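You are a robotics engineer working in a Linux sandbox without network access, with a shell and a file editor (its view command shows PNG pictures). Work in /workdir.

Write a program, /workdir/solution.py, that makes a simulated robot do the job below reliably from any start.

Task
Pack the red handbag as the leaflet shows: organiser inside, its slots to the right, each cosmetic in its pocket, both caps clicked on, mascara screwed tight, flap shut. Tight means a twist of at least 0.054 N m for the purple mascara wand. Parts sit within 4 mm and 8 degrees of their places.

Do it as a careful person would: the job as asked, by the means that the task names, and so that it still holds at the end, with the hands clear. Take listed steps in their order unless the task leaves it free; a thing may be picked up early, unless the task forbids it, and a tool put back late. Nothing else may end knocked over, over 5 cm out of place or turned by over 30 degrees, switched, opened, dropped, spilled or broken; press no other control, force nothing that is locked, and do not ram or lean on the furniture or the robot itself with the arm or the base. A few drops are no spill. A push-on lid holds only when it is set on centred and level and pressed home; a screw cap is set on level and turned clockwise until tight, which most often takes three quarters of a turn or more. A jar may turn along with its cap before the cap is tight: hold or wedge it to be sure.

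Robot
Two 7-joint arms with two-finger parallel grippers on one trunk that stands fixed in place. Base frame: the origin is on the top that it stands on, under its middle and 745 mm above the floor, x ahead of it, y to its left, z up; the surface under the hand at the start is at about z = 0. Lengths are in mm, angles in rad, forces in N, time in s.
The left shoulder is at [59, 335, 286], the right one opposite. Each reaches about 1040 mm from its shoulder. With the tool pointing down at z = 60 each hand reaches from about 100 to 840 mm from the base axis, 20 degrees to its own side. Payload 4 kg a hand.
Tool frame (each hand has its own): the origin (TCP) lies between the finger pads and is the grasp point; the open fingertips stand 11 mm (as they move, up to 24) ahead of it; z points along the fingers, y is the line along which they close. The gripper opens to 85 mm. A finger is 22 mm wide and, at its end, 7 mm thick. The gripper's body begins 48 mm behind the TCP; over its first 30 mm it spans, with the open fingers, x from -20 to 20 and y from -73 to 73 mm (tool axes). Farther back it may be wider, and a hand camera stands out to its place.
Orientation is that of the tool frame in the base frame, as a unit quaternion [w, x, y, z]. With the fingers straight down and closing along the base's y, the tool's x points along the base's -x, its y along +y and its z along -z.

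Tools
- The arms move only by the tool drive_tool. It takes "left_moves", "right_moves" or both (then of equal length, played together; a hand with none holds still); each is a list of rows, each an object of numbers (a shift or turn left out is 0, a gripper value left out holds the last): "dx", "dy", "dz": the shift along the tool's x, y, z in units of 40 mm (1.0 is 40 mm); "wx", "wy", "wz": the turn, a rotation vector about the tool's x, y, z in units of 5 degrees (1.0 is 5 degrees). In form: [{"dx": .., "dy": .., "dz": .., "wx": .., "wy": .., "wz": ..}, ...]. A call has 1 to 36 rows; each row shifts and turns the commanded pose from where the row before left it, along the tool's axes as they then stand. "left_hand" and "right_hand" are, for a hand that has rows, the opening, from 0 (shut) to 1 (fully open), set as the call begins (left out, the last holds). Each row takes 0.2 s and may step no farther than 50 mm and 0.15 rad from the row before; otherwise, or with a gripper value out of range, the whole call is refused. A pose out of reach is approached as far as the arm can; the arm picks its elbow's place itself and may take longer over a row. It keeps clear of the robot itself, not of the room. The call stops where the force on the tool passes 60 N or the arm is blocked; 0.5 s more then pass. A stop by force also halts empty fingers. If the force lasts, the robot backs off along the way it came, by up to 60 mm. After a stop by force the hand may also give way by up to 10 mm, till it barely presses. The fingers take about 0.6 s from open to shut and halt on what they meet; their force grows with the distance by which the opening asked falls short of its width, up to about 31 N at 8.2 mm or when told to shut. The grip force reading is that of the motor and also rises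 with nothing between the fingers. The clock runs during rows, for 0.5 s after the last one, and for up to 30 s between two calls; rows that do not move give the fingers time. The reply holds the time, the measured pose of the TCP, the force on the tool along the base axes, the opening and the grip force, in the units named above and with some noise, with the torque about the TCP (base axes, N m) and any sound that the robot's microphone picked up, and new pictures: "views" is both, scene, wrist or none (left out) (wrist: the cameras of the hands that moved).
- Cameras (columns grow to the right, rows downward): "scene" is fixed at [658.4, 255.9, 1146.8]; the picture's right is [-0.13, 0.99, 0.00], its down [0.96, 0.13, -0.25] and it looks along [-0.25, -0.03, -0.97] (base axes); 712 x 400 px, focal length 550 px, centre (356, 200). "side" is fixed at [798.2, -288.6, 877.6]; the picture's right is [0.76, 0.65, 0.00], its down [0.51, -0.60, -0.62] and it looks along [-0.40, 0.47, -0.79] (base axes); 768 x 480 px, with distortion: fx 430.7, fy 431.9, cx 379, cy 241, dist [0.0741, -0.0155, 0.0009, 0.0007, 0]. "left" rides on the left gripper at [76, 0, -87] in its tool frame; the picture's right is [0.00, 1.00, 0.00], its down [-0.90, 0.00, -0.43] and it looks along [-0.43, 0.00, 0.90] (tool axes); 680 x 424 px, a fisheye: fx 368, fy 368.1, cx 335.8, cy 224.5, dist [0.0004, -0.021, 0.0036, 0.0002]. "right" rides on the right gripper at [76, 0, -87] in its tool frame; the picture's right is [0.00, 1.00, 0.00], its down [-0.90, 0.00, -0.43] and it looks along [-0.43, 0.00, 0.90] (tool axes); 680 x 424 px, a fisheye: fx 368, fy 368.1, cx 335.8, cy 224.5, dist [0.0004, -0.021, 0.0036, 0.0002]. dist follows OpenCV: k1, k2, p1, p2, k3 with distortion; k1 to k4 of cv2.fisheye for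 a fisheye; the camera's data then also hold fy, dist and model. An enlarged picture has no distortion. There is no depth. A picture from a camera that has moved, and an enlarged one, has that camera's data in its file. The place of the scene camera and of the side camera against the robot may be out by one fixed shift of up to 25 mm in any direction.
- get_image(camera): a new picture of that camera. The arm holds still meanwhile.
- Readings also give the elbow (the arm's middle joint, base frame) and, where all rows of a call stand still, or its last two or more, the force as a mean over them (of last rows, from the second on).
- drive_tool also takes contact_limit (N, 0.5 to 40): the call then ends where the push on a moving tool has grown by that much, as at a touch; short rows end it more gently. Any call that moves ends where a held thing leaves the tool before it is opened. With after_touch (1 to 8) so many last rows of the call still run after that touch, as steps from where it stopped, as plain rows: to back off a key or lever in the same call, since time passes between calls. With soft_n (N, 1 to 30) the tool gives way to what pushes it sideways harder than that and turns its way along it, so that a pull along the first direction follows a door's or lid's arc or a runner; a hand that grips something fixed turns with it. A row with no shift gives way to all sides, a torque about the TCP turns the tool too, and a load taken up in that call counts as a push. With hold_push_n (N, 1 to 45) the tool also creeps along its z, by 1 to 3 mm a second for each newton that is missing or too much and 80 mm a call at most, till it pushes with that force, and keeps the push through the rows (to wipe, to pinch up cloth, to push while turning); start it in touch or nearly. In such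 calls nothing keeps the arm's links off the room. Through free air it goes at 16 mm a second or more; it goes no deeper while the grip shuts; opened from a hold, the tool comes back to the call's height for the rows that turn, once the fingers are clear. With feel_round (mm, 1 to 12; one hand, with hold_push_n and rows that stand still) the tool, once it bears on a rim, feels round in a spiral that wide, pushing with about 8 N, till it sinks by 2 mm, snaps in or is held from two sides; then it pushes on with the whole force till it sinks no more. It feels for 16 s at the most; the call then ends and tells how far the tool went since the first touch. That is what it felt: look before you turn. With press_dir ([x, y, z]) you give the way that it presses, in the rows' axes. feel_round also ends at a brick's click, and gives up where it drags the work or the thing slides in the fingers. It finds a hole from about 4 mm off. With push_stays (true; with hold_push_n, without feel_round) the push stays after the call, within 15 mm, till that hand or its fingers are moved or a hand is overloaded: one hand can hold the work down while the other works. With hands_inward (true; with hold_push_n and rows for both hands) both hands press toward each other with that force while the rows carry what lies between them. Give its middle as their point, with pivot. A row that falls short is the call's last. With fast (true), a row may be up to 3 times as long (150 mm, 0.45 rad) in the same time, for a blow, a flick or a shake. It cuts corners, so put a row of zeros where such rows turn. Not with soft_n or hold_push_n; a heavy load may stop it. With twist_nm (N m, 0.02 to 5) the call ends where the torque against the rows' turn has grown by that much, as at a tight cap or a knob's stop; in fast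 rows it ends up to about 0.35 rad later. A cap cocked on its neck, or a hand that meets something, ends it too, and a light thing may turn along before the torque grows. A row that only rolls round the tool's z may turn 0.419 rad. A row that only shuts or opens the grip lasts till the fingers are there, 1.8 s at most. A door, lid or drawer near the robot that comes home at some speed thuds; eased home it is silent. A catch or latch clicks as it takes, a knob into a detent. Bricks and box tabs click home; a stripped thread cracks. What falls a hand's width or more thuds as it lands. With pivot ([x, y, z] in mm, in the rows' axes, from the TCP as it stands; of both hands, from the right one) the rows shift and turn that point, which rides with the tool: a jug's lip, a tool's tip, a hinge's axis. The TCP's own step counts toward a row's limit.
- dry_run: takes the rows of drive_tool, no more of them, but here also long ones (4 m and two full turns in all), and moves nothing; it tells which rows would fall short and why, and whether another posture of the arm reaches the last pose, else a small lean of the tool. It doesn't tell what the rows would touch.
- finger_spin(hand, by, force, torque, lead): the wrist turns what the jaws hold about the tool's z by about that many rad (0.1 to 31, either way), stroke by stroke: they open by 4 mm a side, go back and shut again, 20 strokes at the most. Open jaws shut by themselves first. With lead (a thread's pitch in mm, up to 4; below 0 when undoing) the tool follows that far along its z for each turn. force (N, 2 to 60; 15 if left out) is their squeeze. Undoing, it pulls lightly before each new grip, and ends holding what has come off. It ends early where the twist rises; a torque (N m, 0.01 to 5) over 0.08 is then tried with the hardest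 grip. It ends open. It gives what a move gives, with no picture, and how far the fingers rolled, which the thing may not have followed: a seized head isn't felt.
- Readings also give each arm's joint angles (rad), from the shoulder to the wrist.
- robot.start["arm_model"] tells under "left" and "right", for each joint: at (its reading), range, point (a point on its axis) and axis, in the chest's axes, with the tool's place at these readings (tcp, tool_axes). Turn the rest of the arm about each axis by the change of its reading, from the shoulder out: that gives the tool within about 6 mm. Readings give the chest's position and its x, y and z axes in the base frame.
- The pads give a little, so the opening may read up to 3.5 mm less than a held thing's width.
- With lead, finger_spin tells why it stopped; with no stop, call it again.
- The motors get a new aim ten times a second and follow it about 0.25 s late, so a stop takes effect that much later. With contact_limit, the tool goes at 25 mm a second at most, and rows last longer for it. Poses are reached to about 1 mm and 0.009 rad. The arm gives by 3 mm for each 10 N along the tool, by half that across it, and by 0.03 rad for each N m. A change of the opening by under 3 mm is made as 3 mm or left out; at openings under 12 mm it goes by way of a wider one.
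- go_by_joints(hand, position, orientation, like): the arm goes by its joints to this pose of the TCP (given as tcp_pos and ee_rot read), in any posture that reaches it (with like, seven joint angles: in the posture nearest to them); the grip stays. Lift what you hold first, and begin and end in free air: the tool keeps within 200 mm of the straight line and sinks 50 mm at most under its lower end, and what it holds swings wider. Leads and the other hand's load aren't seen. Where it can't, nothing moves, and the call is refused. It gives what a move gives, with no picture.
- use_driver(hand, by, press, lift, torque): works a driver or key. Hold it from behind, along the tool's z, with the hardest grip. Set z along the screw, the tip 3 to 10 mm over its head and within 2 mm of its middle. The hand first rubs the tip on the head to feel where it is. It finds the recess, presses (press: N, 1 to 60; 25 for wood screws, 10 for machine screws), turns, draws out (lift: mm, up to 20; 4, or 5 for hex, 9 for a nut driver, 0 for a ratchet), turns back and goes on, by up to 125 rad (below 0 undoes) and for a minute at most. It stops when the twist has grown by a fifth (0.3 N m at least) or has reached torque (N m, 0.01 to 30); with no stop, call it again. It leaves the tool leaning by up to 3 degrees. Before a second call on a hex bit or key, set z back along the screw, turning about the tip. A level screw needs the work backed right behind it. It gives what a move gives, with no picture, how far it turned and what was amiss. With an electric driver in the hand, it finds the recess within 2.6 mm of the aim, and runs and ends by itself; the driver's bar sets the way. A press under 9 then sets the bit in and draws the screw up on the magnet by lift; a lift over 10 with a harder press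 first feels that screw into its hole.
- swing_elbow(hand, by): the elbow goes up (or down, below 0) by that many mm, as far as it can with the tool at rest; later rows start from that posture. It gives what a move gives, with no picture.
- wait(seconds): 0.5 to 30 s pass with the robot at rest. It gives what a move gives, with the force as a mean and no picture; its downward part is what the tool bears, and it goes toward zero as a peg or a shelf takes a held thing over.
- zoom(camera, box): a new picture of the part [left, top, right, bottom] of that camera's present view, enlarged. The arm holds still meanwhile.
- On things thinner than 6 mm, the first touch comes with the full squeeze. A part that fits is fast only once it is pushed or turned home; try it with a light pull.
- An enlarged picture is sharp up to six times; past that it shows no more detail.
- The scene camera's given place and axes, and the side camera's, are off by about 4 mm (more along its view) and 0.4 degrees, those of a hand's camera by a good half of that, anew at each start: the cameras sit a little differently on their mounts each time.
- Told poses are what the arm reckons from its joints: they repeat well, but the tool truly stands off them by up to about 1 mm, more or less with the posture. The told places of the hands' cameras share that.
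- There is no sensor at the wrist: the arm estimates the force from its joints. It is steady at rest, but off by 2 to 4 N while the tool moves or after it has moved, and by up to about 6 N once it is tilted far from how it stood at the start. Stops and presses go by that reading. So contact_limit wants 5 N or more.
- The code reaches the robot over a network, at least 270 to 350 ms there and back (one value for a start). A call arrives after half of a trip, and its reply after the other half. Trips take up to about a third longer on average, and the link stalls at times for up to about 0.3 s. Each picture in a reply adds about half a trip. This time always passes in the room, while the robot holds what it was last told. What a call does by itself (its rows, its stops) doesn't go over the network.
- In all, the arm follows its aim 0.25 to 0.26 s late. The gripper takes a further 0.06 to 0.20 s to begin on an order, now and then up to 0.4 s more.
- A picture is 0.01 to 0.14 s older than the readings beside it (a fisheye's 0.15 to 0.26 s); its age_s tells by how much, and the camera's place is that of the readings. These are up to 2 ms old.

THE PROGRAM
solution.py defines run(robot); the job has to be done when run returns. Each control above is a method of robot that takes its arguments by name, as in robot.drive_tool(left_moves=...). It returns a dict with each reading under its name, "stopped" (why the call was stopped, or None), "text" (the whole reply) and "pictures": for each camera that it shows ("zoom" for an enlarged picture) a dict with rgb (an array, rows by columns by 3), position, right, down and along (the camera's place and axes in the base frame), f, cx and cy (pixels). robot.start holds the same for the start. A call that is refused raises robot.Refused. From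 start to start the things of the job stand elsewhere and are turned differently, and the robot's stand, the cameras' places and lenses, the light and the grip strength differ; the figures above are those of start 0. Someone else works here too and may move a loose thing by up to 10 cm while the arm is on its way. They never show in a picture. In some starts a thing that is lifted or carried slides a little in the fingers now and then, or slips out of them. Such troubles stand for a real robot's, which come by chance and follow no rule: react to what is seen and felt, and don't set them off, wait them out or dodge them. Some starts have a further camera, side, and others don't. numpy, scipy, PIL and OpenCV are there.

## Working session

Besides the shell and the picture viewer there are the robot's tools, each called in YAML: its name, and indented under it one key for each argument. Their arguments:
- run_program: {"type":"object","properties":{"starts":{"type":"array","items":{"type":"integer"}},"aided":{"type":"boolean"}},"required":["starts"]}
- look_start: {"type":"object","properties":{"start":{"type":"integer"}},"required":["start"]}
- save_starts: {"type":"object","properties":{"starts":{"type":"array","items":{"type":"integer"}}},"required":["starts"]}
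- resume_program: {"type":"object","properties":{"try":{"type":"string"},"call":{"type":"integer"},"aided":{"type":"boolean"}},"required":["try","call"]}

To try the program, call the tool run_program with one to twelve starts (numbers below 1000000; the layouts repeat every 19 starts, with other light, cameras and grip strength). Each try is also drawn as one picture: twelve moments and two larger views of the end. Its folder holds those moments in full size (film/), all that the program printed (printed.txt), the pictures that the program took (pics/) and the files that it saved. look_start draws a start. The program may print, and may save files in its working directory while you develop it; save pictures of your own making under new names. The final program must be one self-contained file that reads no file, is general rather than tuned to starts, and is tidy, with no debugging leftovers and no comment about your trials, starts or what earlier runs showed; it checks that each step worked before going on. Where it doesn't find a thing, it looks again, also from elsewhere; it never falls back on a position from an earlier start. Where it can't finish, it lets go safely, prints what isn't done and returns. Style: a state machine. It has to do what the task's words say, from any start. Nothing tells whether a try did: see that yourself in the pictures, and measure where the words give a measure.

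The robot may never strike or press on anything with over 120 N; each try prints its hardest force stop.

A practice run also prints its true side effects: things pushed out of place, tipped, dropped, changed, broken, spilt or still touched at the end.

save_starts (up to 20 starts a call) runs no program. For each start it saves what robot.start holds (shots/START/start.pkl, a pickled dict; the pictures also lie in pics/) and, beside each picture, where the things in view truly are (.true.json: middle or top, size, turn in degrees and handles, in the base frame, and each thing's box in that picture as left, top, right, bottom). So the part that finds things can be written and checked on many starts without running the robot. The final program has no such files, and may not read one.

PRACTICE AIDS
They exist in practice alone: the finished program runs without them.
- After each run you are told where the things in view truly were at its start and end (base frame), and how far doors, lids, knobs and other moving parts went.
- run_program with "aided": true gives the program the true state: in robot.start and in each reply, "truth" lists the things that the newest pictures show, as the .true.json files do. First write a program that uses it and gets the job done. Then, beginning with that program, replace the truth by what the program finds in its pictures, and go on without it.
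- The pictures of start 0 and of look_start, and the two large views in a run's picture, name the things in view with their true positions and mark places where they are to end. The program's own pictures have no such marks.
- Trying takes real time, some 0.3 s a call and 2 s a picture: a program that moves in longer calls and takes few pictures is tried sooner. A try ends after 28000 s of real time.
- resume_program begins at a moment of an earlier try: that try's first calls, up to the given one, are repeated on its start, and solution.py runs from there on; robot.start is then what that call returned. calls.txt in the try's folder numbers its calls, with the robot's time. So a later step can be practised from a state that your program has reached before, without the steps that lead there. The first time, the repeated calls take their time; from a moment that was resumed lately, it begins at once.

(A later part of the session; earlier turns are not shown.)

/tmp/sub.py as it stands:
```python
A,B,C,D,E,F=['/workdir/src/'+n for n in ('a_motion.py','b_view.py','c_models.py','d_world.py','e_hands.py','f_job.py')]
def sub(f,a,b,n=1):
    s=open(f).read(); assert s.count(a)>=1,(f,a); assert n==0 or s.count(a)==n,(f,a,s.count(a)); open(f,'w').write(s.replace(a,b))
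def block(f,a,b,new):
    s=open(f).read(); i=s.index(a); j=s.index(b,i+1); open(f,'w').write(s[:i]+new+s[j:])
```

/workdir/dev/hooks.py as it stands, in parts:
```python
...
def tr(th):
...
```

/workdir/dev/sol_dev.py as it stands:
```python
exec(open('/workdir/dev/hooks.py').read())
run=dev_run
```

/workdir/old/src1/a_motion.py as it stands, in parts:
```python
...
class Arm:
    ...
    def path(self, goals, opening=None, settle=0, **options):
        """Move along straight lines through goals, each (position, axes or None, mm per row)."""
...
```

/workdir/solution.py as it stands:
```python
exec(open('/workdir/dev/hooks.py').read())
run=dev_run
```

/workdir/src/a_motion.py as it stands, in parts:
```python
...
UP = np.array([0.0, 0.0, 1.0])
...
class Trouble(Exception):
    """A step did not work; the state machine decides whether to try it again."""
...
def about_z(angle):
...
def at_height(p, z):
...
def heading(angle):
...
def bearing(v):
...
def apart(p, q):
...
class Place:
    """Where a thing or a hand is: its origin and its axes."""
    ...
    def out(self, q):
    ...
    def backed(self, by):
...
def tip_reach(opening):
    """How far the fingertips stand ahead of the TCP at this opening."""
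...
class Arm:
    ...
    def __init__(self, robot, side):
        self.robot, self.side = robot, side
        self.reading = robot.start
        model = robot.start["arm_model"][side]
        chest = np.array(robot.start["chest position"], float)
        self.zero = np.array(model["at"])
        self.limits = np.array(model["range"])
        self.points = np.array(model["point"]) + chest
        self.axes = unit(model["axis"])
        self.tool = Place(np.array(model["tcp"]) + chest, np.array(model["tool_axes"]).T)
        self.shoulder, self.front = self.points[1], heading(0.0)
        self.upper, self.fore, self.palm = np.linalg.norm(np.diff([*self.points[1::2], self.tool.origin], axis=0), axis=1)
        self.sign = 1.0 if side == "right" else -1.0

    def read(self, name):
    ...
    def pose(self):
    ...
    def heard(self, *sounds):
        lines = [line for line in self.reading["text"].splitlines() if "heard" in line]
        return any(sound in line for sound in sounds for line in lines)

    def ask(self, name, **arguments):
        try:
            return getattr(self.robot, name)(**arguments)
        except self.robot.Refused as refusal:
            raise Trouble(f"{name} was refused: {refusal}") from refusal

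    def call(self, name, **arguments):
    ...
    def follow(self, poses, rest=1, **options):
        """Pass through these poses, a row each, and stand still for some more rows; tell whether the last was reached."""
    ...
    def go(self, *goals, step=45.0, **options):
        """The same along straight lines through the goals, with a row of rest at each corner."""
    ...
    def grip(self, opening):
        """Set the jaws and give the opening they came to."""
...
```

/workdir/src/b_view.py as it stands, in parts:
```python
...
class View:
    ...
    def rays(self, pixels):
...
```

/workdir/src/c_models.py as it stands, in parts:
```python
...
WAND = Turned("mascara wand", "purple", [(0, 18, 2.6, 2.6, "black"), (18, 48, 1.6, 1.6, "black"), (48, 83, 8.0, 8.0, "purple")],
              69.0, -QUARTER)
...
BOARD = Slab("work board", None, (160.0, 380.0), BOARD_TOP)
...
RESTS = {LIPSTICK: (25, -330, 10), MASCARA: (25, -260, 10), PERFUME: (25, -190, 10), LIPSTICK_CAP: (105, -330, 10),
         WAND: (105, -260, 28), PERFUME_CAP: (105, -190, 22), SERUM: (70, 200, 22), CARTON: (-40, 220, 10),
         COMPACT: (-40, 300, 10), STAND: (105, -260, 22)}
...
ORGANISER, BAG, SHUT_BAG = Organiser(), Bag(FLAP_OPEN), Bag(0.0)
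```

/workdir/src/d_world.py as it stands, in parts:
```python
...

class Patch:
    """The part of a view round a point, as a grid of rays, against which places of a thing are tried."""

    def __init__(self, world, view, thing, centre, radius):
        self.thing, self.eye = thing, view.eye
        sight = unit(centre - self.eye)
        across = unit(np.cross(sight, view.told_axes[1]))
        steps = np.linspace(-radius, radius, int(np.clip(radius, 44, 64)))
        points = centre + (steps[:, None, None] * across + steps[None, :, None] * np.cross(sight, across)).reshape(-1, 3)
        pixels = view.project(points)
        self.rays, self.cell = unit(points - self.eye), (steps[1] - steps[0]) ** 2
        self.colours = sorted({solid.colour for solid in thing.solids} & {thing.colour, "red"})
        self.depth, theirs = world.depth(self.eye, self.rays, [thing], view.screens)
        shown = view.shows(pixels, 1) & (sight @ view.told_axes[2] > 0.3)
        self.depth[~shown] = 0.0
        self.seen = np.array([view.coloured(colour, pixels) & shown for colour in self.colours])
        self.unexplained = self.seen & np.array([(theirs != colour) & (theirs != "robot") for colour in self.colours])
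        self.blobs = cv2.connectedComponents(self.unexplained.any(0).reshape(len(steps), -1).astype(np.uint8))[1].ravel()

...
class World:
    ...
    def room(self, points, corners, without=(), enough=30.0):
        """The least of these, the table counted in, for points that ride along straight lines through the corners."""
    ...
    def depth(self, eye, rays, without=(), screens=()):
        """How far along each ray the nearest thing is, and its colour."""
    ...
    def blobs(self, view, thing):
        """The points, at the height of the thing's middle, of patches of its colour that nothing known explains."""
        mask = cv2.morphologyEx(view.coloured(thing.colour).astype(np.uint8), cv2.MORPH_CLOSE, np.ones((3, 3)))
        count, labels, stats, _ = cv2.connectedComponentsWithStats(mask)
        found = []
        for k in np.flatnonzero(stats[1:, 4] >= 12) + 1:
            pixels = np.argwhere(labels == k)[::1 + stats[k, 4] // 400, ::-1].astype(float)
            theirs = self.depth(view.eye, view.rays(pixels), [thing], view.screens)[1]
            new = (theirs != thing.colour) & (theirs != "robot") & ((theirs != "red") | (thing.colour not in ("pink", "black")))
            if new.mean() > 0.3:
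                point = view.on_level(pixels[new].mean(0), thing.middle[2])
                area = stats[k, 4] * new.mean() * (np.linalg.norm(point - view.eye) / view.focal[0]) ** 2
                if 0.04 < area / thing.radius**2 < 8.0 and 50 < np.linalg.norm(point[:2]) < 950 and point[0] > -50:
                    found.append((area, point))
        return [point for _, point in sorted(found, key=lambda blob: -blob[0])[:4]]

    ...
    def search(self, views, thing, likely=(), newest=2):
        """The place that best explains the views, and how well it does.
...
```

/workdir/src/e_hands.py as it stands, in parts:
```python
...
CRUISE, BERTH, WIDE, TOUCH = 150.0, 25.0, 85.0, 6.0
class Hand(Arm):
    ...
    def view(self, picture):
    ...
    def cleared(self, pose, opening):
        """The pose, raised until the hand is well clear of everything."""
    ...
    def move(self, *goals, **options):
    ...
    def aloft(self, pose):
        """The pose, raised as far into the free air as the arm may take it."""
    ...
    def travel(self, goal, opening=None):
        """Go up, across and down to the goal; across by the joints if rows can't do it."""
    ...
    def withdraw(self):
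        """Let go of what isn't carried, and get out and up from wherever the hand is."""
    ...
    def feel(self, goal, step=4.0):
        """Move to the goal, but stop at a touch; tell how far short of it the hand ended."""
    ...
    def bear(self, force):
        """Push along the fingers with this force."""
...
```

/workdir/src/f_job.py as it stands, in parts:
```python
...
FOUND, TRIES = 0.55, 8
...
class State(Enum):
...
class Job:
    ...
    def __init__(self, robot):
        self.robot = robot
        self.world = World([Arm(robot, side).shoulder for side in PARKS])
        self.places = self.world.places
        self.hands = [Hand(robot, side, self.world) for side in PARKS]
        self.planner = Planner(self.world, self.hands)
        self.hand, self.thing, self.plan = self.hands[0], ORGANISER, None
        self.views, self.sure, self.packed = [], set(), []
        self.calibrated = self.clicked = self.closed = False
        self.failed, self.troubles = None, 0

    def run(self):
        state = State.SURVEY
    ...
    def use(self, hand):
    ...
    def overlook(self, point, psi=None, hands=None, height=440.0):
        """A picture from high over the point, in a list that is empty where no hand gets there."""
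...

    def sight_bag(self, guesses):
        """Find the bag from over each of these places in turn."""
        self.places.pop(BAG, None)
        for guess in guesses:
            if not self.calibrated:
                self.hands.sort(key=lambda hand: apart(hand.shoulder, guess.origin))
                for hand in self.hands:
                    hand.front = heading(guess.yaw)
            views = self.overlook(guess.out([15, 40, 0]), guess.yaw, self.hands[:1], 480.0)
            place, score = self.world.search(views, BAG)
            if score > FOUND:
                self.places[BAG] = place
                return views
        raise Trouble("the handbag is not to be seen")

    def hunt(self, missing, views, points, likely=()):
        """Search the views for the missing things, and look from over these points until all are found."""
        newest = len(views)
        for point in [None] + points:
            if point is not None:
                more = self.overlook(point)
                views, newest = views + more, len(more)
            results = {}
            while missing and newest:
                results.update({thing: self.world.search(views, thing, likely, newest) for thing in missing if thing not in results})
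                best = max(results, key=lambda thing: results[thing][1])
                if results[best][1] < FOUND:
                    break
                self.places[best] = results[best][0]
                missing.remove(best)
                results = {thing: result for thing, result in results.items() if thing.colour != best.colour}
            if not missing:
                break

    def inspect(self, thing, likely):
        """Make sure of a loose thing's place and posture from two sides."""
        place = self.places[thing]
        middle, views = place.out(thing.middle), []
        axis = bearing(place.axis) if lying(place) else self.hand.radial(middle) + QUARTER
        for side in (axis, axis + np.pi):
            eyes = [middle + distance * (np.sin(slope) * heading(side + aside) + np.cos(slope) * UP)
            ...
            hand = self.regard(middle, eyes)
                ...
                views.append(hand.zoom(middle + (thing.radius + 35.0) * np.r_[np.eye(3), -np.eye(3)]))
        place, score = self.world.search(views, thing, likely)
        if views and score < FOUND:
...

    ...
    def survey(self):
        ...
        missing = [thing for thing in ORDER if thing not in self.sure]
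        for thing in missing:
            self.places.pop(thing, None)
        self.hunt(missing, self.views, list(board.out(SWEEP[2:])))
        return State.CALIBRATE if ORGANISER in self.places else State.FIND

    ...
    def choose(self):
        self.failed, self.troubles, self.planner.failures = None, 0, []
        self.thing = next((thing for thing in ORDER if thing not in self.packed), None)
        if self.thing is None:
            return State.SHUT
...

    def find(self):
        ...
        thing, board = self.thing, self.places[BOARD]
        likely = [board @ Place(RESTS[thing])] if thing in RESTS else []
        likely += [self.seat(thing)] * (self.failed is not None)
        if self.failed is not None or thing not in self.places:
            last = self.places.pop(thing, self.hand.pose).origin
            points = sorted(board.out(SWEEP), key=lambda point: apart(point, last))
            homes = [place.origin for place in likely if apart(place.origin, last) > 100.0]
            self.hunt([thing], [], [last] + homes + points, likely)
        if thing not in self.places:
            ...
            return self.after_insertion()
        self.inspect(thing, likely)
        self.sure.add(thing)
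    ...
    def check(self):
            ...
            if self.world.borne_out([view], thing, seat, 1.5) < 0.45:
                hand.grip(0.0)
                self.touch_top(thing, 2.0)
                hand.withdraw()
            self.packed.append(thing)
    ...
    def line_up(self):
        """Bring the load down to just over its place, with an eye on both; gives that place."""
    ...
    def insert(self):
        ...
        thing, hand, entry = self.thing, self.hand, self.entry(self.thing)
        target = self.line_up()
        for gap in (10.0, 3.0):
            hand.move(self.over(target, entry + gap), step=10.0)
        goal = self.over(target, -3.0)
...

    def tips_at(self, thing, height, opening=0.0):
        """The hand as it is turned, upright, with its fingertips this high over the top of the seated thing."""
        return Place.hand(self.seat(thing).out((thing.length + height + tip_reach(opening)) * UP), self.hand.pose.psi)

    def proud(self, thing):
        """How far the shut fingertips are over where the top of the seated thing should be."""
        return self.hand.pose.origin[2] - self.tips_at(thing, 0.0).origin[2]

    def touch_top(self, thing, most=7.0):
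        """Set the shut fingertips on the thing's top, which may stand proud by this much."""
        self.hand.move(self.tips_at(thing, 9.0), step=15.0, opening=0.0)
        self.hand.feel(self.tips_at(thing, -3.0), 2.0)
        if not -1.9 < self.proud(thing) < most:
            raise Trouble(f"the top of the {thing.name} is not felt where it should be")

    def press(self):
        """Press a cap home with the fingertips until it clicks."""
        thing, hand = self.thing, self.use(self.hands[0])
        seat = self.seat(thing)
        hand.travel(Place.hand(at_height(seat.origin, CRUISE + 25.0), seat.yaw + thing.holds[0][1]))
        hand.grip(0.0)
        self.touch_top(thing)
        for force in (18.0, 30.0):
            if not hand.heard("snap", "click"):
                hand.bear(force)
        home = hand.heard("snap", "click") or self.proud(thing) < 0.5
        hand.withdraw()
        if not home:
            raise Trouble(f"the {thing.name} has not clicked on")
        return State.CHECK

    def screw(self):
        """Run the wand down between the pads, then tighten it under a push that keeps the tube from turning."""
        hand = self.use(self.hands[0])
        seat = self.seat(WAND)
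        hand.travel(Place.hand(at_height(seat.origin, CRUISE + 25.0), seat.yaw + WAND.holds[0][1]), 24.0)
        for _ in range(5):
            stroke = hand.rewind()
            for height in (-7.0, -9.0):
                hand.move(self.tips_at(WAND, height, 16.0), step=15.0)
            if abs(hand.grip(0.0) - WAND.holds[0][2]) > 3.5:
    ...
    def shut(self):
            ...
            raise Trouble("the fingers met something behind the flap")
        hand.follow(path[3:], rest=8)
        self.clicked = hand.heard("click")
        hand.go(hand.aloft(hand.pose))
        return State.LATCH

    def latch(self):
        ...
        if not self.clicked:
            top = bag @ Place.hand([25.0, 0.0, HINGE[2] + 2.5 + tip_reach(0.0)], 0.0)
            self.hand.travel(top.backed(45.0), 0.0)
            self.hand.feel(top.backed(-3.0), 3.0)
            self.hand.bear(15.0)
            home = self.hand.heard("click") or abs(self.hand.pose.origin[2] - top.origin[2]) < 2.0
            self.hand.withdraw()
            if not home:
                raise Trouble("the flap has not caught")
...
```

View /workdir/my/a.png

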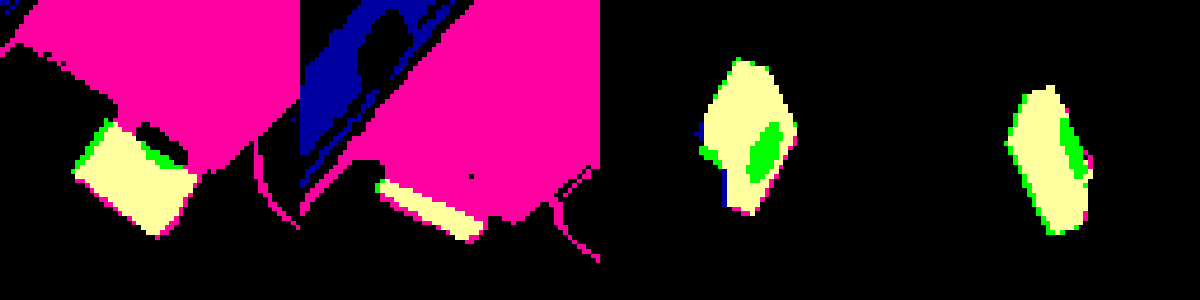

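```bash
cd /workdir; cat > /tmp/e1.py <<'E'
exec(open('/tmp/sub.py').read())
# pink/black explained by red
sub(D,'''class Patch:
''','''def unexplained(colour, theirs):
    """Where a colour that is seen can't be that of the known things there, which have these colours."""
    return (theirs != colour) & (theirs != "robot") & ((theirs != "red") | (colour not in ("pink", "black")))


class Patch:
''')
sub(D,'''np.array([(theirs != colour) & (theirs != "robot") for colour in self.colours])''','''np.array([unexplained(colour, theirs) for colour in self.colours])''')
sub(D,'''            theirs = self.depth(view.eye, view.rays(pixels), [thing], view.screens)[1]
            new = (theirs != thing.colour) & (theirs != "robot") & ((theirs != "red") | (thing.colour not in ("pink", "black")))
''','''            new = unexplained(thing.colour, self.depth(view.eye, view.rays(pixels), [thing], view.screens)[1])
''')
# sounds
sub(A,'''        self.reading = robot.start
''','''        self.reading, self.sounds = robot.start, []
''')
sub(A,'''        lines = [line for line in self.reading["text"].splitlines() if "heard" in line]
        return any(sound in line for sound in sounds for line in lines)

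    def ask(self, name, **arguments):
        try:
            return getattr(self.robot, name)(**arguments)
        except self.robot.Refused as refusal:
            raise Trouble(f"{name} was refused: {refusal}") from refusal
''','''        """Whether one of these was heard since the sounds were last cleared."""
        return any(sound in line for sound in sounds for line in self.sounds)

    def ask(self, name, **arguments):
        try:
            reply = getattr(self.robot, name)(**arguments)
        except self.robot.Refused as refusal:
            raise Trouble(f"{name} was refused: {refusal}") from refusal
        self.sounds += [line for line in reply["text"].splitlines() if "heard" in line]
        return reply
''')
sub(F,'''        self.failed, self.troubles = None, 0

''','''        self.failed, self.troubles, self.datum = None, 0, 0.0

''')
sub(F,'''        self.failed, self.troubles, self.planner.failures = None, 0, []
''','''        self.failed, self.troubles, self.planner.failures = None, 0, []
        self.hands[0].sounds.clear()
''')
sub(F,'''        target = self.line_up()
''','''        target = self.line_up()
        hand.sounds.clear()
''')
sub(F,'''        hand.follow(path[3:], rest=8)
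''','''        hand.sounds.clear()
        hand.follow(path[3:], rest=8)
''')
sub(F,'''        self.clicked = hand.heard("click")
        hand.go(hand.aloft(hand.pose))
''','''        hand.go(hand.aloft(hand.pose))
        self.clicked = hand.heard("click")
''')
# bag's bearing
block(F,'''    def sight_bag(self, guesses):''','''    def hunt(''','''    def face(self, bag):
        """Give the work to the hand that is nearer to the bag, and take the bag to stand square to the room."""
        if not self.calibrated:
            self.hands.sort(key=lambda hand: apart(hand.shoulder, bag.origin))
            for hand in self.hands:
                hand.front = heading(bag.yaw) * np.sign(heading(bag.yaw) @ bag.origin)

    def sight_bag(self, guesses):
        """Find the bag from over each of these places in turn."""
        self.places.pop(BAG, None)
        for guess in guesses:
            self.face(guess)
            front = self.hand.front
            views = self.overlook(guess.origin + about_z(bearing(front)) @ [15, 40, 0], bearing(front), self.hands[:1], 480.0)
            place, score = self.world.search(views, BAG)
            if score > FOUND:
                self.places[BAG] = place
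                self.face(place)
                return views
        raise Trouble("the handbag is not to be seen")

    def likely(self, thing):
        """Where the thing may well be: in the board's place for it, or in its own once something has gone wrong."""
        rests = [self.places[BOARD] @ Place(RESTS[thing])] if thing in RESTS else []
        return rests + [self.seat(thing)] if self.failed and self.calibrated else rests

''')
sub(F,'def hunt(self, missing, views, points, likely=()):','def hunt(self, missing, views, points):')
sub(F,'''                results.update({thing: self.world.search(views, thing, likely, newest) for thing in missing if thing not in results})
''','''                for thing in missing:
                    results[thing] = results.get(thing) or self.world.search(views, thing, self.likely(thing), newest)
''')
sub(F,'def inspect(self, thing, likely):','def inspect(self, thing):')
sub(F,'self.world.search(views, thing, likely)','self.world.search(views, thing, self.likely(thing))')
sub(F,'''        likely = [board @ Place(RESTS[thing])] if thing in RESTS else []
        likely += [self.seat(thing)] * (self.failed is not None)
''','')
sub(F,'for place in likely if apart','for place in self.likely(thing) if apart')
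sub(F,'[last] + homes + points, likely)','[last] + homes + points)')
sub(F,'self.inspect(thing, likely)','self.inspect(thing)')
# gauge
block(F,'''    def tips_at(self''','''    def screw(self''','''    def tips_at(self, thing, height, opening=0.0):
        """The hand as it is turned, upright, with its fingertips this high over the top of the seated thing."""
        top = (self.places[thing] if thing is ORGANISER else self.seat(thing)).out(thing.length * UP)
        return Place.hand(top + (self.datum + height + tip_reach(opening)) * UP, self.hand.pose.psi)

    def proud(self, thing):
        """How far the shut fingertips are over where the top of the seated thing should be."""
        return self.hand.pose.origin[2] - self.tips_at(thing, 0.0).origin[2]

    def touch_top(self, thing, least=-1.9, most=7.0):
        """Set the shut fingertips on the thing's top, which has to stand proud by an amount in this range."""
        self.hand.move(self.tips_at(thing, 9.0), step=15.0)
        self.hand.feel(self.tips_at(thing, least - 1.2), 2.0)
        if not least < self.proud(thing) < most:
            raise Trouble(f"the top of the {thing.name} is not felt where it should be")

    def gauge(self):
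        """Learn on the top of the organiser's tab by how much the hand's told height is off; ends over the thing."""
        hand, self.datum = self.use(self.hands[0]), 0.0
        seat = self.seat(self.thing)
        above = [Place.hand(at_height(place.origin, CRUISE + 25.0), seat.yaw + self.thing.holds[0][1])
                 for place in (self.places[ORGANISER], seat)]
        hand.travel(above[0])
        hand.grip(0.0)
        self.touch_top(ORGANISER, -7.0)
        self.datum = self.proud(ORGANISER)
        hand.move(*above, step=25.0)
        return hand

    def press(self):
        """Press a cap home with the fingertips until it clicks."""
        thing, hand = self.thing, self.gauge()
        self.touch_top(thing)
        hand.bear(18.0)
        if not hand.heard("snap", "click"):
            hand.bear(30.0)
        home = self.proud(thing) < (2.0 if hand.heard("snap", "click") else 0.5)
        hand.withdraw()
        if not home:
            raise Trouble(f"the {thing.name} has not clicked on")
        return State.CHECK

''')
sub(F,'''        hand = self.use(self.hands[0])
        seat = self.seat(WAND)
        hand.travel(Place.hand(at_height(seat.origin, CRUISE + 25.0), seat.yaw + WAND.holds[0][1]), 24.0)
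''','''        hand = self.gauge()
        hand.grip(24.0)
''')
sub(F,'''                hand.grip(0.0)
                self.touch_top(thing, 2.0)
''','''                self.gauge()
                self.touch_top(thing, most=2.0)
''')
sub(F,'''HINGE[2] + 2.5 + tip_reach(0.0)], 0.0)
            self.hand.travel(top.backed(45.0), 0.0)
            self.hand.feel(top.backed(-3.0), 3.0)
            self.hand.bear(15.0)
            home = self.hand.heard("click") or abs(self.hand.pose.origin[2] - top.origin[2]) < 2.0
            self.hand.withdraw()
''','''HINGE[2] + 2.5 + tip_reach(0.0) + self.datum], 0.0)
            hand = self.use(self.hands[0])
            hand.travel(top.backed(45.0), 0.0)
            hand.sounds.clear()
            hand.feel(top.backed(-5.0), 3.0)
            hand.bear(15.0)
            home = hand.heard("click") or abs(hand.pose.origin[2] - top.origin[2]) < 2.5
            hand.withdraw()
''')
E
python3 /tmp/e1.py; python3 /tmp/c2.py | tail -4; grep -n "self.failed" src/f_job.py; grep -n "z1\|def " /tmp/z1.py | head; cat /tmp/z1.py
```

```text
2 [1446.81 1623.88] 0.8909574468085106
3 [483.71 565.77] 0.8549618320610688
6 [1494.31 1908.92] 0.7828054298642534
7 [1287.01 1649.79] 0.7801047120418848
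29:        self.failed, self.troubles, self.datum = None, 0, 0.0
39:                    self.failed = state
119:        return rests + [self.seat(thing)] if self.failed and self.calibrated else rests
216:        self.failed, self.troubles, self.planner.failures = None, 0, []
226:        if self.failed is not None or thing not in self.places:
499:        if self.failed is State.SURVEY:
501:        if self.failed is State.SHUT:
503:        if self.failed is State.GRASP and self.plan:
505:        if self.failed in (State.INSERT, State.PRESS, State.SCREW, State.CHECK, State.CENTRE, State.LATCH):
517:        if self.failed is State.LATCH:
519:        return State.CENTRE if self.failed is State.CENTRE and self.thing in self.packed else State.FIND
import re,glob
for d in sorted(glob.glob('runs/03[012]_start*')):
    L=open(d+'/log.txt').read().split('\n'); st=None; out=[]; seen=set()
    for l in L:
        m=re.match(r'== (\w+) (.*) call',l)
        if m:
            st=(m[1],m[2]); first=st not in seen; seen.add(st)
            if first and st[0] in('PRESS',): out.append('| '+st[1][:3])
            continue
        m=re.match(r' #\d+ drive \w \d+ (\{.*\})? \[([-\d.]+), ([-\d.]+), ([-\d.]+)\] F \[.*?, .*?, (.*?)\]',l)
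        if m and first and st[0]=='PRESS' and m[1] and ('contact' in m[1] or 'push' in m[1]): out.append('%s(%.0f)%s%s'%(m[4],float(m[5]),'T'*('stopped' in l),'S'*('snap' in l)))
        elif m and st[0]=='INSERT' and 'snap' in l: out.append('[S]')
    if out: print(d[5:],*out)
```

```bash
cd /workdir; cp dev/sol_dev.py solution.py; python3 -c "
exec(open('/workdir/dev/tr.py').read())"; awk 'length>135{print FILENAME": "FNR": "length}' src/*.py
```

```text
src/e_hands.py: 96: 136
```

run_program:
  starts: [35,48,56,70,71,72,73,74]
  aided: true

```text
start 35: the program ran to its end; ended at 822 s after 419 calls; force stops 0; side effects: none; picture: runs/041_start35/film.png
truly, at the start (base frame, mm): red handbag middle [355.0, 291.0, 80.0], turned 89.0 degrees; beige organiser middle [244.0, 36.0, 72.0], turned 89.0 degrees; gold lipstick middle [494.0, -106.0, 36.0], turned -125.0 degrees; purple mascara middle [364.0, 31.0, 41.0], turned 89.0 degrees; teal perfume spray middle [514.0, 154.0, 40.0], turned 125.0 degrees; orange serum bottle middle [419.0, 490.0, 69.0], turned 89.0 degrees; pink highlighter carton middle [310.0, 512.0, 46.0], turned 89.0 degrees; black blusher compact middle [311.0, 592.0, 40.0], turned 89.0 degrees; gold lipstick cap middle [420.0, -101.0, 10.0], turned 124.0 degrees; purple mascara wand middle [444.0, 29.0, 70.0], turned 89.0 degrees; teal perfume cap middle [446.0, 99.0, 35.0], turned 89.0 degrees; red handbag flap middle [245.0, 294.0, 163.0], turned to 172.0 degrees (shut 0.0, open 172.0); steel wand stand middle [444.0, 29.0, 49.0], turned 89.0 degrees; white work board middle [345.0, 292.0, 11.0], turned 89.0 degrees
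truly, at the end (base frame, mm): red handbag middle [355.0, 291.0, 80.0], turned 89.0 degrees; beige organiser middle [355.0, 291.0, 78.0], turned 89.0 degrees; gold lipstick middle [354.0, 195.0, 71.0], turned -98.0 degrees; purple mascara middle [354.0, 228.0, 66.0], turned 42.0 degrees; teal perfume spray middle [355.0, 259.0, 75.0], turned 120.0 degrees; orange serum bottle middle [357.0, 325.0, 82.0], turned 89.0 degrees; pink highlighter carton middle [358.0, 361.0, 71.0], turned 89.0 degrees; black blusher compact middle [357.0, 392.0, 65.0], turned 89.0 degrees; gold lipstick cap middle [354.0, 195.0, 90.0], turned -126.0 degrees; purple mascara wand middle [354.0, 228.0, 91.0], turned 4.0 degrees; teal perfume cap middle [355.0, 259.0, 108.0], turned 88.0 degrees; red handbag flap middle [376.0, 291.0, 126.0], turned to -0.0 degrees (shut 0.0, open 172.0); handbag leaflet middle [-11.0, 672.0, 133.0], turned 97.0 degrees
truly, parts that move: red handbag flap turns from 0 (shut) to 172 (open) degrees: 172 at the start, -0 to 172 on the way, -0 at the end
set_down: the lipstick cap slipped out of the fingers
The handbag is packed and shut.

start 48: the program ran to its end; ended at 1072 s after 497 calls; force stops 0; side effects: none; picture: runs/041_start48/film.png
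truly, at the start (base frame, mm): red handbag middle [437.0, 191.0, 80.0], turned 44.0 degrees; beige organiser middle [178.0, 87.0, 72.0], turned 44.0 degrees; gold lipstick middle [210.0, -49.0, 46.0], turned 44.0 degrees; purple mascara middle [260.0, -1.0, 41.0], turned 44.0 degrees; teal perfume spray middle [300.0, 313.0, 40.0], turned -170.0 degrees; orange serum bottle middle [622.0, 287.0, 69.0], turned 44.0 degrees; pink highlighter carton middle [560.0, 380.0, 46.0], turned 44.0 degrees; black blusher compact middle [617.0, 435.0, 40.0], turned 44.0 degrees; gold lipstick cap middle [265.0, -107.0, 31.0], turned 44.0 degrees; purple mascara wand middle [316.0, -58.0, 70.0], turned 44.0 degrees; teal perfume cap middle [366.0, -10.0, 35.0], turned 44.0 degrees; red handbag flap middle [360.0, 270.0, 163.0], turned to 172.0 degrees (shut 0.0, open 172.0); white work board middle [430.0, 198.0, 11.0], turned 44.0 degrees; steel wand stand middle [316.0, -58.0, 49.0], turned 44.0 degrees; handbag leaflet middle [289.0, 597.0, 133.0], turned 50.0 degrees
truly, at the end (base frame, mm): red handbag middle [438.0, 190.0, 80.0], turned 44.0 degrees; beige organiser middle [439.0, 190.0, 78.0], turned 44.0 degrees; gold lipstick middle [370.0, 123.0, 71.0], turned 44.0 degrees; purple mascara middle [394.0, 145.0, 66.0], turned -87.0 degrees; teal perfume spray middle [417.0, 168.0, 75.0], turned -12.0 degrees; orange serum bottle middle [464.0, 213.0, 82.0], turned 44.0 degrees; pink highlighter carton middle [489.0, 238.0, 71.0], turned 44.0 degrees; black blusher compact middle [512.0, 260.0, 65.0], turned 44.0 degrees; gold lipstick cap middle [370.0, 123.0, 90.0], turned 44.0 degrees; purple mascara wand middle [394.0, 145.0, 91.0], turned -87.0 degrees; teal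 perfume cap middle [417.0, 168.0, 108.0], turned 44.0 degrees; handbag leaflet middle [289.0, 597.0, 133.0], turned 50.0 degrees
truly, parts that move: red handbag flap turns from 0 (shut) to 172 (open) degrees: 172 at the start, -0 to 172 on the way, -0 at the end
check: the organiser is no longer where it was
grasp: the blusher compact slipped out of the fingers
grasp: no hand can get at the blusher compact
The handbag is packed and shut.

start 56: the program ran to its end; ended at 1008 s after 507 calls; force stops 0; side effects: none; picture: runs/041_start56/film.png
truly, at the start (base frame, mm): red handbag middle [360.0, 290.0, 80.0], turned 90.0 degrees; beige organiser middle [255.0, 32.0, 72.0], turned 90.0 degrees; gold lipstick middle [473.0, -105.0, 36.0], turned -103.0 degrees; purple mascara middle [375.0, 30.0, 41.0], turned 90.0 degrees; teal perfume spray middle [145.0, 258.0, 11.0], turned -88.0 degrees; orange serum bottle middle [420.0, 490.0, 69.0], turned 90.0 degrees; pink highlighter carton middle [310.0, 510.0, 46.0], turned 90.0 degrees; black blusher compact middle [310.0, 590.0, 40.0], turned 90.0 degrees; gold lipstick cap middle [528.0, -51.0, 10.0], turned -160.0 degrees; purple mascara wand middle [455.0, 30.0, 70.0], turned 90.0 degrees; teal perfume cap middle [455.0, 100.0, 35.0], turned 90.0 degrees; red handbag flap middle [250.0, 290.0, 163.0], turned to 172.0 degrees (shut 0.0, open 172.0); steel wand stand middle [455.0, 30.0, 49.0], turned 90.0 degrees; white work board middle [350.0, 290.0, 11.0], turned 90.0 degrees
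truly, at the end (base frame, mm): red handbag middle [361.0, 290.0, 80.0], turned 90.0 degrees; beige organiser middle [360.0, 289.0, 78.0], turned 90.0 degrees; gold lipstick middle [360.0, 193.0, 71.0], turned -78.0 degrees; purple mascara middle [360.0, 225.0, 66.0], turned 142.0 degrees; teal perfume spray middle [360.0, 258.0, 75.0], turned -89.0 degrees; orange serum bottle middle [361.0, 323.0, 82.0], turned 90.0 degrees; pink highlighter carton middle [361.0, 358.0, 71.0], turned 89.0 degrees; black blusher compact middle [362.0, 390.0, 65.0], turned 90.0 degrees; gold lipstick cap middle [360.0, 193.0, 90.0], turned -88.0 degrees; purple mascara wand middle [360.0, 225.0, 91.0], turned 104.0 degrees; teal perfume cap middle [360.0, 258.0, 108.0], turned 90.0 degrees; handbag leaflet middle [29.0, 620.0, 133.0], turned 82.0 degrees; red handbag flap middle [381.0, 290.0, 126.0], turned to -0.0 degrees (shut 0.0, open 172.0)
truly, parts that move: red handbag flap turns from 0 (shut) to 172 (open) degrees: 172 at the start, -0 to 172 on the way, -0 at the end
grasp: the organiser is not between the fingers
set_down: the perfume slipped out of the fingers
insert: the perfume slipped out of the fingers
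grasp: the lipstick cap slipped out of the fingers
The handbag is packed and shut.

start 70: the program ran to its end; ended at 791 s after 406 calls; force stops 0; side effects: none; picture: runs/041_start70/film.png
truly, at the start (base frame, mm): red handbag middle [360.0, 290.0, 80.0], turned 90.0 degrees; beige organiser middle [255.0, 32.0, 72.0], turned 90.0 degrees; gold lipstick middle [472.0, -101.0, 36.0], turned 47.0 degrees; purple mascara middle [375.0, 30.0, 41.0], turned 90.0 degrees; teal perfume spray middle [177.0, 55.0, 40.0], turned -115.0 degrees; orange serum bottle middle [420.0, 490.0, 69.0], turned 90.0 degrees; pink highlighter carton middle [310.0, 510.0, 46.0], turned 90.0 degrees; black blusher compact middle [310.0, 590.0, 40.0], turned 90.0 degrees; gold lipstick cap middle [525.0, -61.0, 9.0], turned 6.0 degrees; purple mascara wand middle [455.0, 30.0, 70.0], turned 90.0 degrees; teal perfume cap middle [455.0, 100.0, 35.0], turned 90.0 degrees; steel wand stand middle [455.0, 30.0, 49.0], turned 90.0 degrees; red handbag flap middle [250.0, 290.0, 163.0], turned to 172.0 degrees (shut 0.0, open 172.0); white work board middle [350.0, 290.0, 11.0], turned 90.0 degrees
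truly, at the end (base frame, mm): red handbag middle [361.0, 290.0, 80.0], turned 90.0 degrees; beige organiser middle [362.0, 289.0, 78.0], turned 90.0 degrees; gold lipstick middle [362.0, 193.0, 71.0], turned 79.0 degrees; purple mascara middle [362.0, 225.0, 66.0], turned -12.0 degrees; teal perfume spray middle [362.0, 257.0, 75.0], turned -127.0 degrees; orange serum bottle middle [362.0, 322.0, 82.0], turned 85.0 degrees; pink highlighter carton middle [363.0, 358.0, 71.0], turned 90.0 degrees; black blusher compact middle [363.0, 389.0, 65.0], turned 90.0 degrees; gold lipstick cap middle [362.0, 193.0, 90.0], turned 68.0 degrees; purple mascara wand middle [362.0, 225.0, 91.0], turned -82.0 degrees; teal perfume cap middle [362.0, 257.0, 108.0], turned 91.0 degrees; red handbag flap middle [382.0, 290.0, 126.0], turned to -0.0 degrees (shut 0.0, open 172.0); handbag leaflet middle [-24.0, 667.0, 133.0], turned 71.0 degrees
truly, parts that move: red handbag flap turns from 0 (shut) to 172 (open) degrees: 172 at the start, -0 to 172 on the way, -0 at the end
grasp: the mascara wand slipped out of the fingers
The handbag is packed and shut.

start 71: the program ran to its end; ended at 758 s after 393 calls; force stops 0; side effects: none; picture: runs/041_start71/film.png
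truly, at the start (base frame, mm): red handbag middle [376.0, 329.0, 80.0], turned 89.0 degrees; beige organiser middle [267.0, 73.0, 72.0], turned 89.0 degrees; gold lipstick middle [385.0, -1.0, 46.0], turned 89.0 degrees; purple mascara middle [387.0, 69.0, 41.0], turned 89.0 degrees; teal perfume spray middle [492.0, -70.0, 40.0], turned 2.0 degrees; orange serum bottle middle [439.0, 528.0, 69.0], turned 89.0 degrees; pink highlighter carton middle [329.0, 550.0, 46.0], turned 89.0 degrees; black blusher compact middle [330.0, 630.0, 40.0], turned 89.0 degrees; gold lipstick cap middle [465.0, -2.0, 31.0], turned 89.0 degrees; purple mascara wand middle [467.0, 68.0, 70.0], turned 89.0 degrees; teal perfume cap middle [468.0, 138.0, 35.0], turned 89.0 degrees; red handbag flap middle [266.0, 331.0, 163.0], turned to 172.0 degrees (shut 0.0, open 172.0); steel wand stand middle [467.0, 68.0, 49.0], turned 89.0 degrees; white work board middle [366.0, 329.0, 11.0], turned 89.0 degrees
truly, at the end (base frame, mm): red handbag middle [377.0, 329.0, 80.0], turned 89.0 degrees; beige organiser middle [378.0, 329.0, 78.0], turned 89.0 degrees; gold lipstick middle [376.0, 233.0, 71.0], turned 122.0 degrees; purple mascara middle [377.0, 265.0, 66.0], turned -109.0 degrees; teal perfume spray middle [377.0, 298.0, 75.0], turned 4.0 degrees; orange serum bottle middle [378.0, 362.0, 82.0], turned 88.0 degrees; pink highlighter carton middle [379.0, 398.0, 71.0], turned 89.0 degrees; black blusher compact middle [379.0, 430.0, 65.0], turned 89.0 degrees; gold lipstick cap middle [376.0, 233.0, 90.0], turned 104.0 degrees; purple mascara wand middle [377.0, 265.0, 91.0], turned -122.0 degrees; teal perfume cap middle [377.0, 298.0, 108.0], turned 84.0 degrees; red handbag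 flap middle [398.0, 329.0, 126.0], turned to -0.0 degrees (shut 0.0, open 172.0); handbag leaflet middle [14.0, 658.0, 133.0], turned 102.0 degrees
truly, parts that move: red handbag flap turns from 0 (shut) to 172 (open) degrees: 172 at the start, -0 to 172 on the way, -0 at the end
The handbag is packed and shut.

start 72: the program ran to its end; ended at 791 s after 410 calls; force stops 0; side effects: none; picture: runs/041_start72/film.png
truly, at the start (base frame, mm): red handbag middle [315.0, 307.0, 80.0], turned 92.0 degrees; beige organiser middle [218.0, 45.0, 72.0], turned 92.0 degrees; gold lipstick middle [340.0, -23.0, 46.0], turned 92.0 degrees; purple mascara middle [338.0, 47.0, 41.0], turned 92.0 degrees; teal perfume spray middle [105.0, 89.0, 11.0], turned -106.0 degrees; orange serum bottle middle [369.0, 508.0, 69.0], turned 92.0 degrees; pink highlighter carton middle [258.0, 525.0, 46.0], turned 92.0 degrees; black blusher compact middle [256.0, 605.0, 40.0], turned 92.0 degrees; gold lipstick cap middle [420.0, -20.0, 31.0], turned 92.0 degrees; purple mascara wand middle [418.0, 50.0, 70.0], turned 92.0 degrees; teal perfume cap middle [416.0, 120.0, 35.0], turned 92.0 degrees; red handbag flap middle [205.0, 303.0, 163.0], turned to 172.0 degrees (shut 0.0, open 172.0); white work board middle [305.0, 306.0, 11.0], turned 92.0 degrees
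truly, at the end (base frame, mm): red handbag middle [315.0, 306.0, 80.0], turned 92.0 degrees; beige organiser middle [316.0, 306.0, 78.0], turned 91.0 degrees; gold lipstick middle [319.0, 211.0, 71.0], turned 126.0 degrees; purple mascara middle [318.0, 242.0, 66.0], turned -15.0 degrees; teal perfume spray middle [317.0, 275.0, 75.0], turned 172.0 degrees; orange serum bottle middle [315.0, 339.0, 82.0], turned 91.0 degrees; pink highlighter carton middle [315.0, 376.0, 71.0], turned 91.0 degrees; black blusher compact middle [314.0, 407.0, 65.0], turned 93.0 degrees; gold lipstick cap middle [319.0, 211.0, 90.0], turned 123.0 degrees; purple mascara wand middle [318.0, 242.0, 91.0], turned -48.0 degrees; teal perfume cap middle [317.0, 275.0, 108.0], turned 75.0 degrees; red handbag flap middle [336.0, 307.0, 126.0], turned to -0.0 degrees (shut 0.0, open 172.0)
truly, parts that move: red handbag flap turns from 0 (shut) to 172 (open) degrees: 172 at the start, -0 to 172 on the way, -0 at the end
grasp: the perfume cap is not between the fingers
The handbag is packed and shut.

start 73: the program ran to its end; ended at 814 s after 427 calls; force stops 0; side effects: none; picture: runs/041_start73/film.png
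truly, at the start (base frame, mm): red handbag middle [355.0, 291.0, 80.0], turned 89.0 degrees; beige organiser middle [244.0, 36.0, 72.0], turned 89.0 degrees; gold lipstick middle [494.0, -106.0, 36.0], turned -125.0 degrees; purple mascara middle [364.0, 31.0, 41.0], turned 89.0 degrees; teal perfume spray middle [514.0, 154.0, 40.0], turned 125.0 degrees; orange serum bottle middle [419.0, 490.0, 69.0], turned 89.0 degrees; pink highlighter carton middle [310.0, 512.0, 46.0], turned 89.0 degrees; black blusher compact middle [311.0, 592.0, 40.0], turned 89.0 degrees; gold lipstick cap middle [420.0, -101.0, 10.0], turned 124.0 degrees; purple mascara wand middle [444.0, 29.0, 70.0], turned 89.0 degrees; teal perfume cap middle [446.0, 99.0, 35.0], turned 89.0 degrees; red handbag flap middle [245.0, 294.0, 163.0], turned to 172.0 degrees (shut 0.0, open 172.0); steel wand stand middle [444.0, 29.0, 49.0], turned 89.0 degrees; white work board middle [345.0, 292.0, 11.0], turned 89.0 degrees
truly, at the end (base frame, mm): red handbag middle [356.0, 291.0, 80.0], turned 89.0 degrees; beige organiser middle [357.0, 293.0, 78.0], turned 88.0 degrees; gold lipstick middle [354.0, 197.0, 71.0], turned -99.0 degrees; purple mascara middle [355.0, 229.0, 66.0], turned -17.0 degrees; teal perfume spray middle [356.0, 261.0, 75.0], turned 122.0 degrees; orange serum bottle middle [358.0, 327.0, 82.0], turned 88.0 degrees; pink highlighter carton middle [359.0, 363.0, 71.0], turned 88.0 degrees; black blusher compact middle [359.0, 394.0, 65.0], turned 88.0 degrees; gold lipstick cap middle [354.0, 197.0, 90.0], turned 76.0 degrees; purple mascara wand middle [355.0, 229.0, 91.0], turned -53.0 degrees; teal perfume cap middle [356.0, 261.0, 108.0], turned 95.0 degrees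; red handbag flap middle [376.0, 291.0, 126.0], turned to -0.0 degrees (shut 0.0, open 172.0); handbag leaflet middle [-11.0, 672.0, 133.0], turned 97.0 degrees
truly, parts that move: red handbag flap turns from 0 (shut) to 172 (open) degrees: 172 at the start, -0 to 172 on the way, -0 at the end
grasp: the perfume cap is not between the fingers
The handbag is packed and shut.

start 74: the program ran to its end; ended at 679 s after 355 calls; force stops 0; side effects: none; picture: runs/041_start74/film.png
truly, at the start (base frame, mm): red handbag middle [348.0, 287.0, 80.0], turned 89.0 degrees; beige organiser middle [240.0, 30.0, 72.0], turned 89.0 degrees; gold lipstick middle [359.0, -43.0, 46.0], turned 89.0 degrees; purple mascara middle [360.0, 27.0, 41.0], turned 89.0 degrees; teal perfume spray middle [361.0, 97.0, 50.0], turned 89.0 degrees; orange serum bottle middle [411.0, 486.0, 69.0], turned 89.0 degrees; pink highlighter carton middle [301.0, 507.0, 46.0], turned 89.0 degrees; black blusher compact middle [302.0, 587.0, 40.0], turned 89.0 degrees; gold lipstick cap middle [439.0, -44.0, 31.0], turned 89.0 degrees; purple mascara wand middle [440.0, 26.0, 70.0], turned 89.0 degrees; teal perfume cap middle [441.0, 96.0, 35.0], turned 89.0 degrees; steel wand stand middle [440.0, 26.0, 49.0], turned 89.0 degrees; red handbag flap middle [238.0, 288.0, 163.0], turned to 172.0 degrees (shut 0.0, open 172.0); white work board middle [338.0, 287.0, 11.0], turned 89.0 degrees
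truly, at the end (base frame, mm): red handbag middle [349.0, 287.0, 80.0], turned 89.0 degrees; beige organiser middle [349.0, 288.0, 78.0], turned 89.0 degrees; gold lipstick middle [348.0, 192.0, 71.0], turned 123.0 degrees; purple mascara middle [349.0, 224.0, 66.0], turned -13.0 degrees; teal perfume spray middle [349.0, 257.0, 75.0], turned 88.0 degrees; orange serum bottle middle [350.0, 322.0, 82.0], turned 89.0 degrees; pink highlighter carton middle [351.0, 357.0, 71.0], turned 89.0 degrees; black blusher compact middle [351.0, 389.0, 65.0], turned 89.0 degrees; gold lipstick cap middle [348.0, 192.0, 90.0], turned 119.0 degrees; purple mascara wand middle [349.0, 224.0, 91.0], turned -51.0 degrees; teal perfume cap middle [349.0, 257.0, 108.0], turned 89.0 degrees; red handbag flap middle [370.0, 286.0, 126.0], turned to -0.0 degrees (shut 0.0, open 172.0); handbag leaflet middle [-29.0, 639.0, 133.0], turned 99.0 degrees
truly, parts that move: red handbag flap turns from 0 (shut) to 172 (open) degrees: 172 at the start, -0 to 172 on the way, -0 at the end
The handbag is packed and shut.
```

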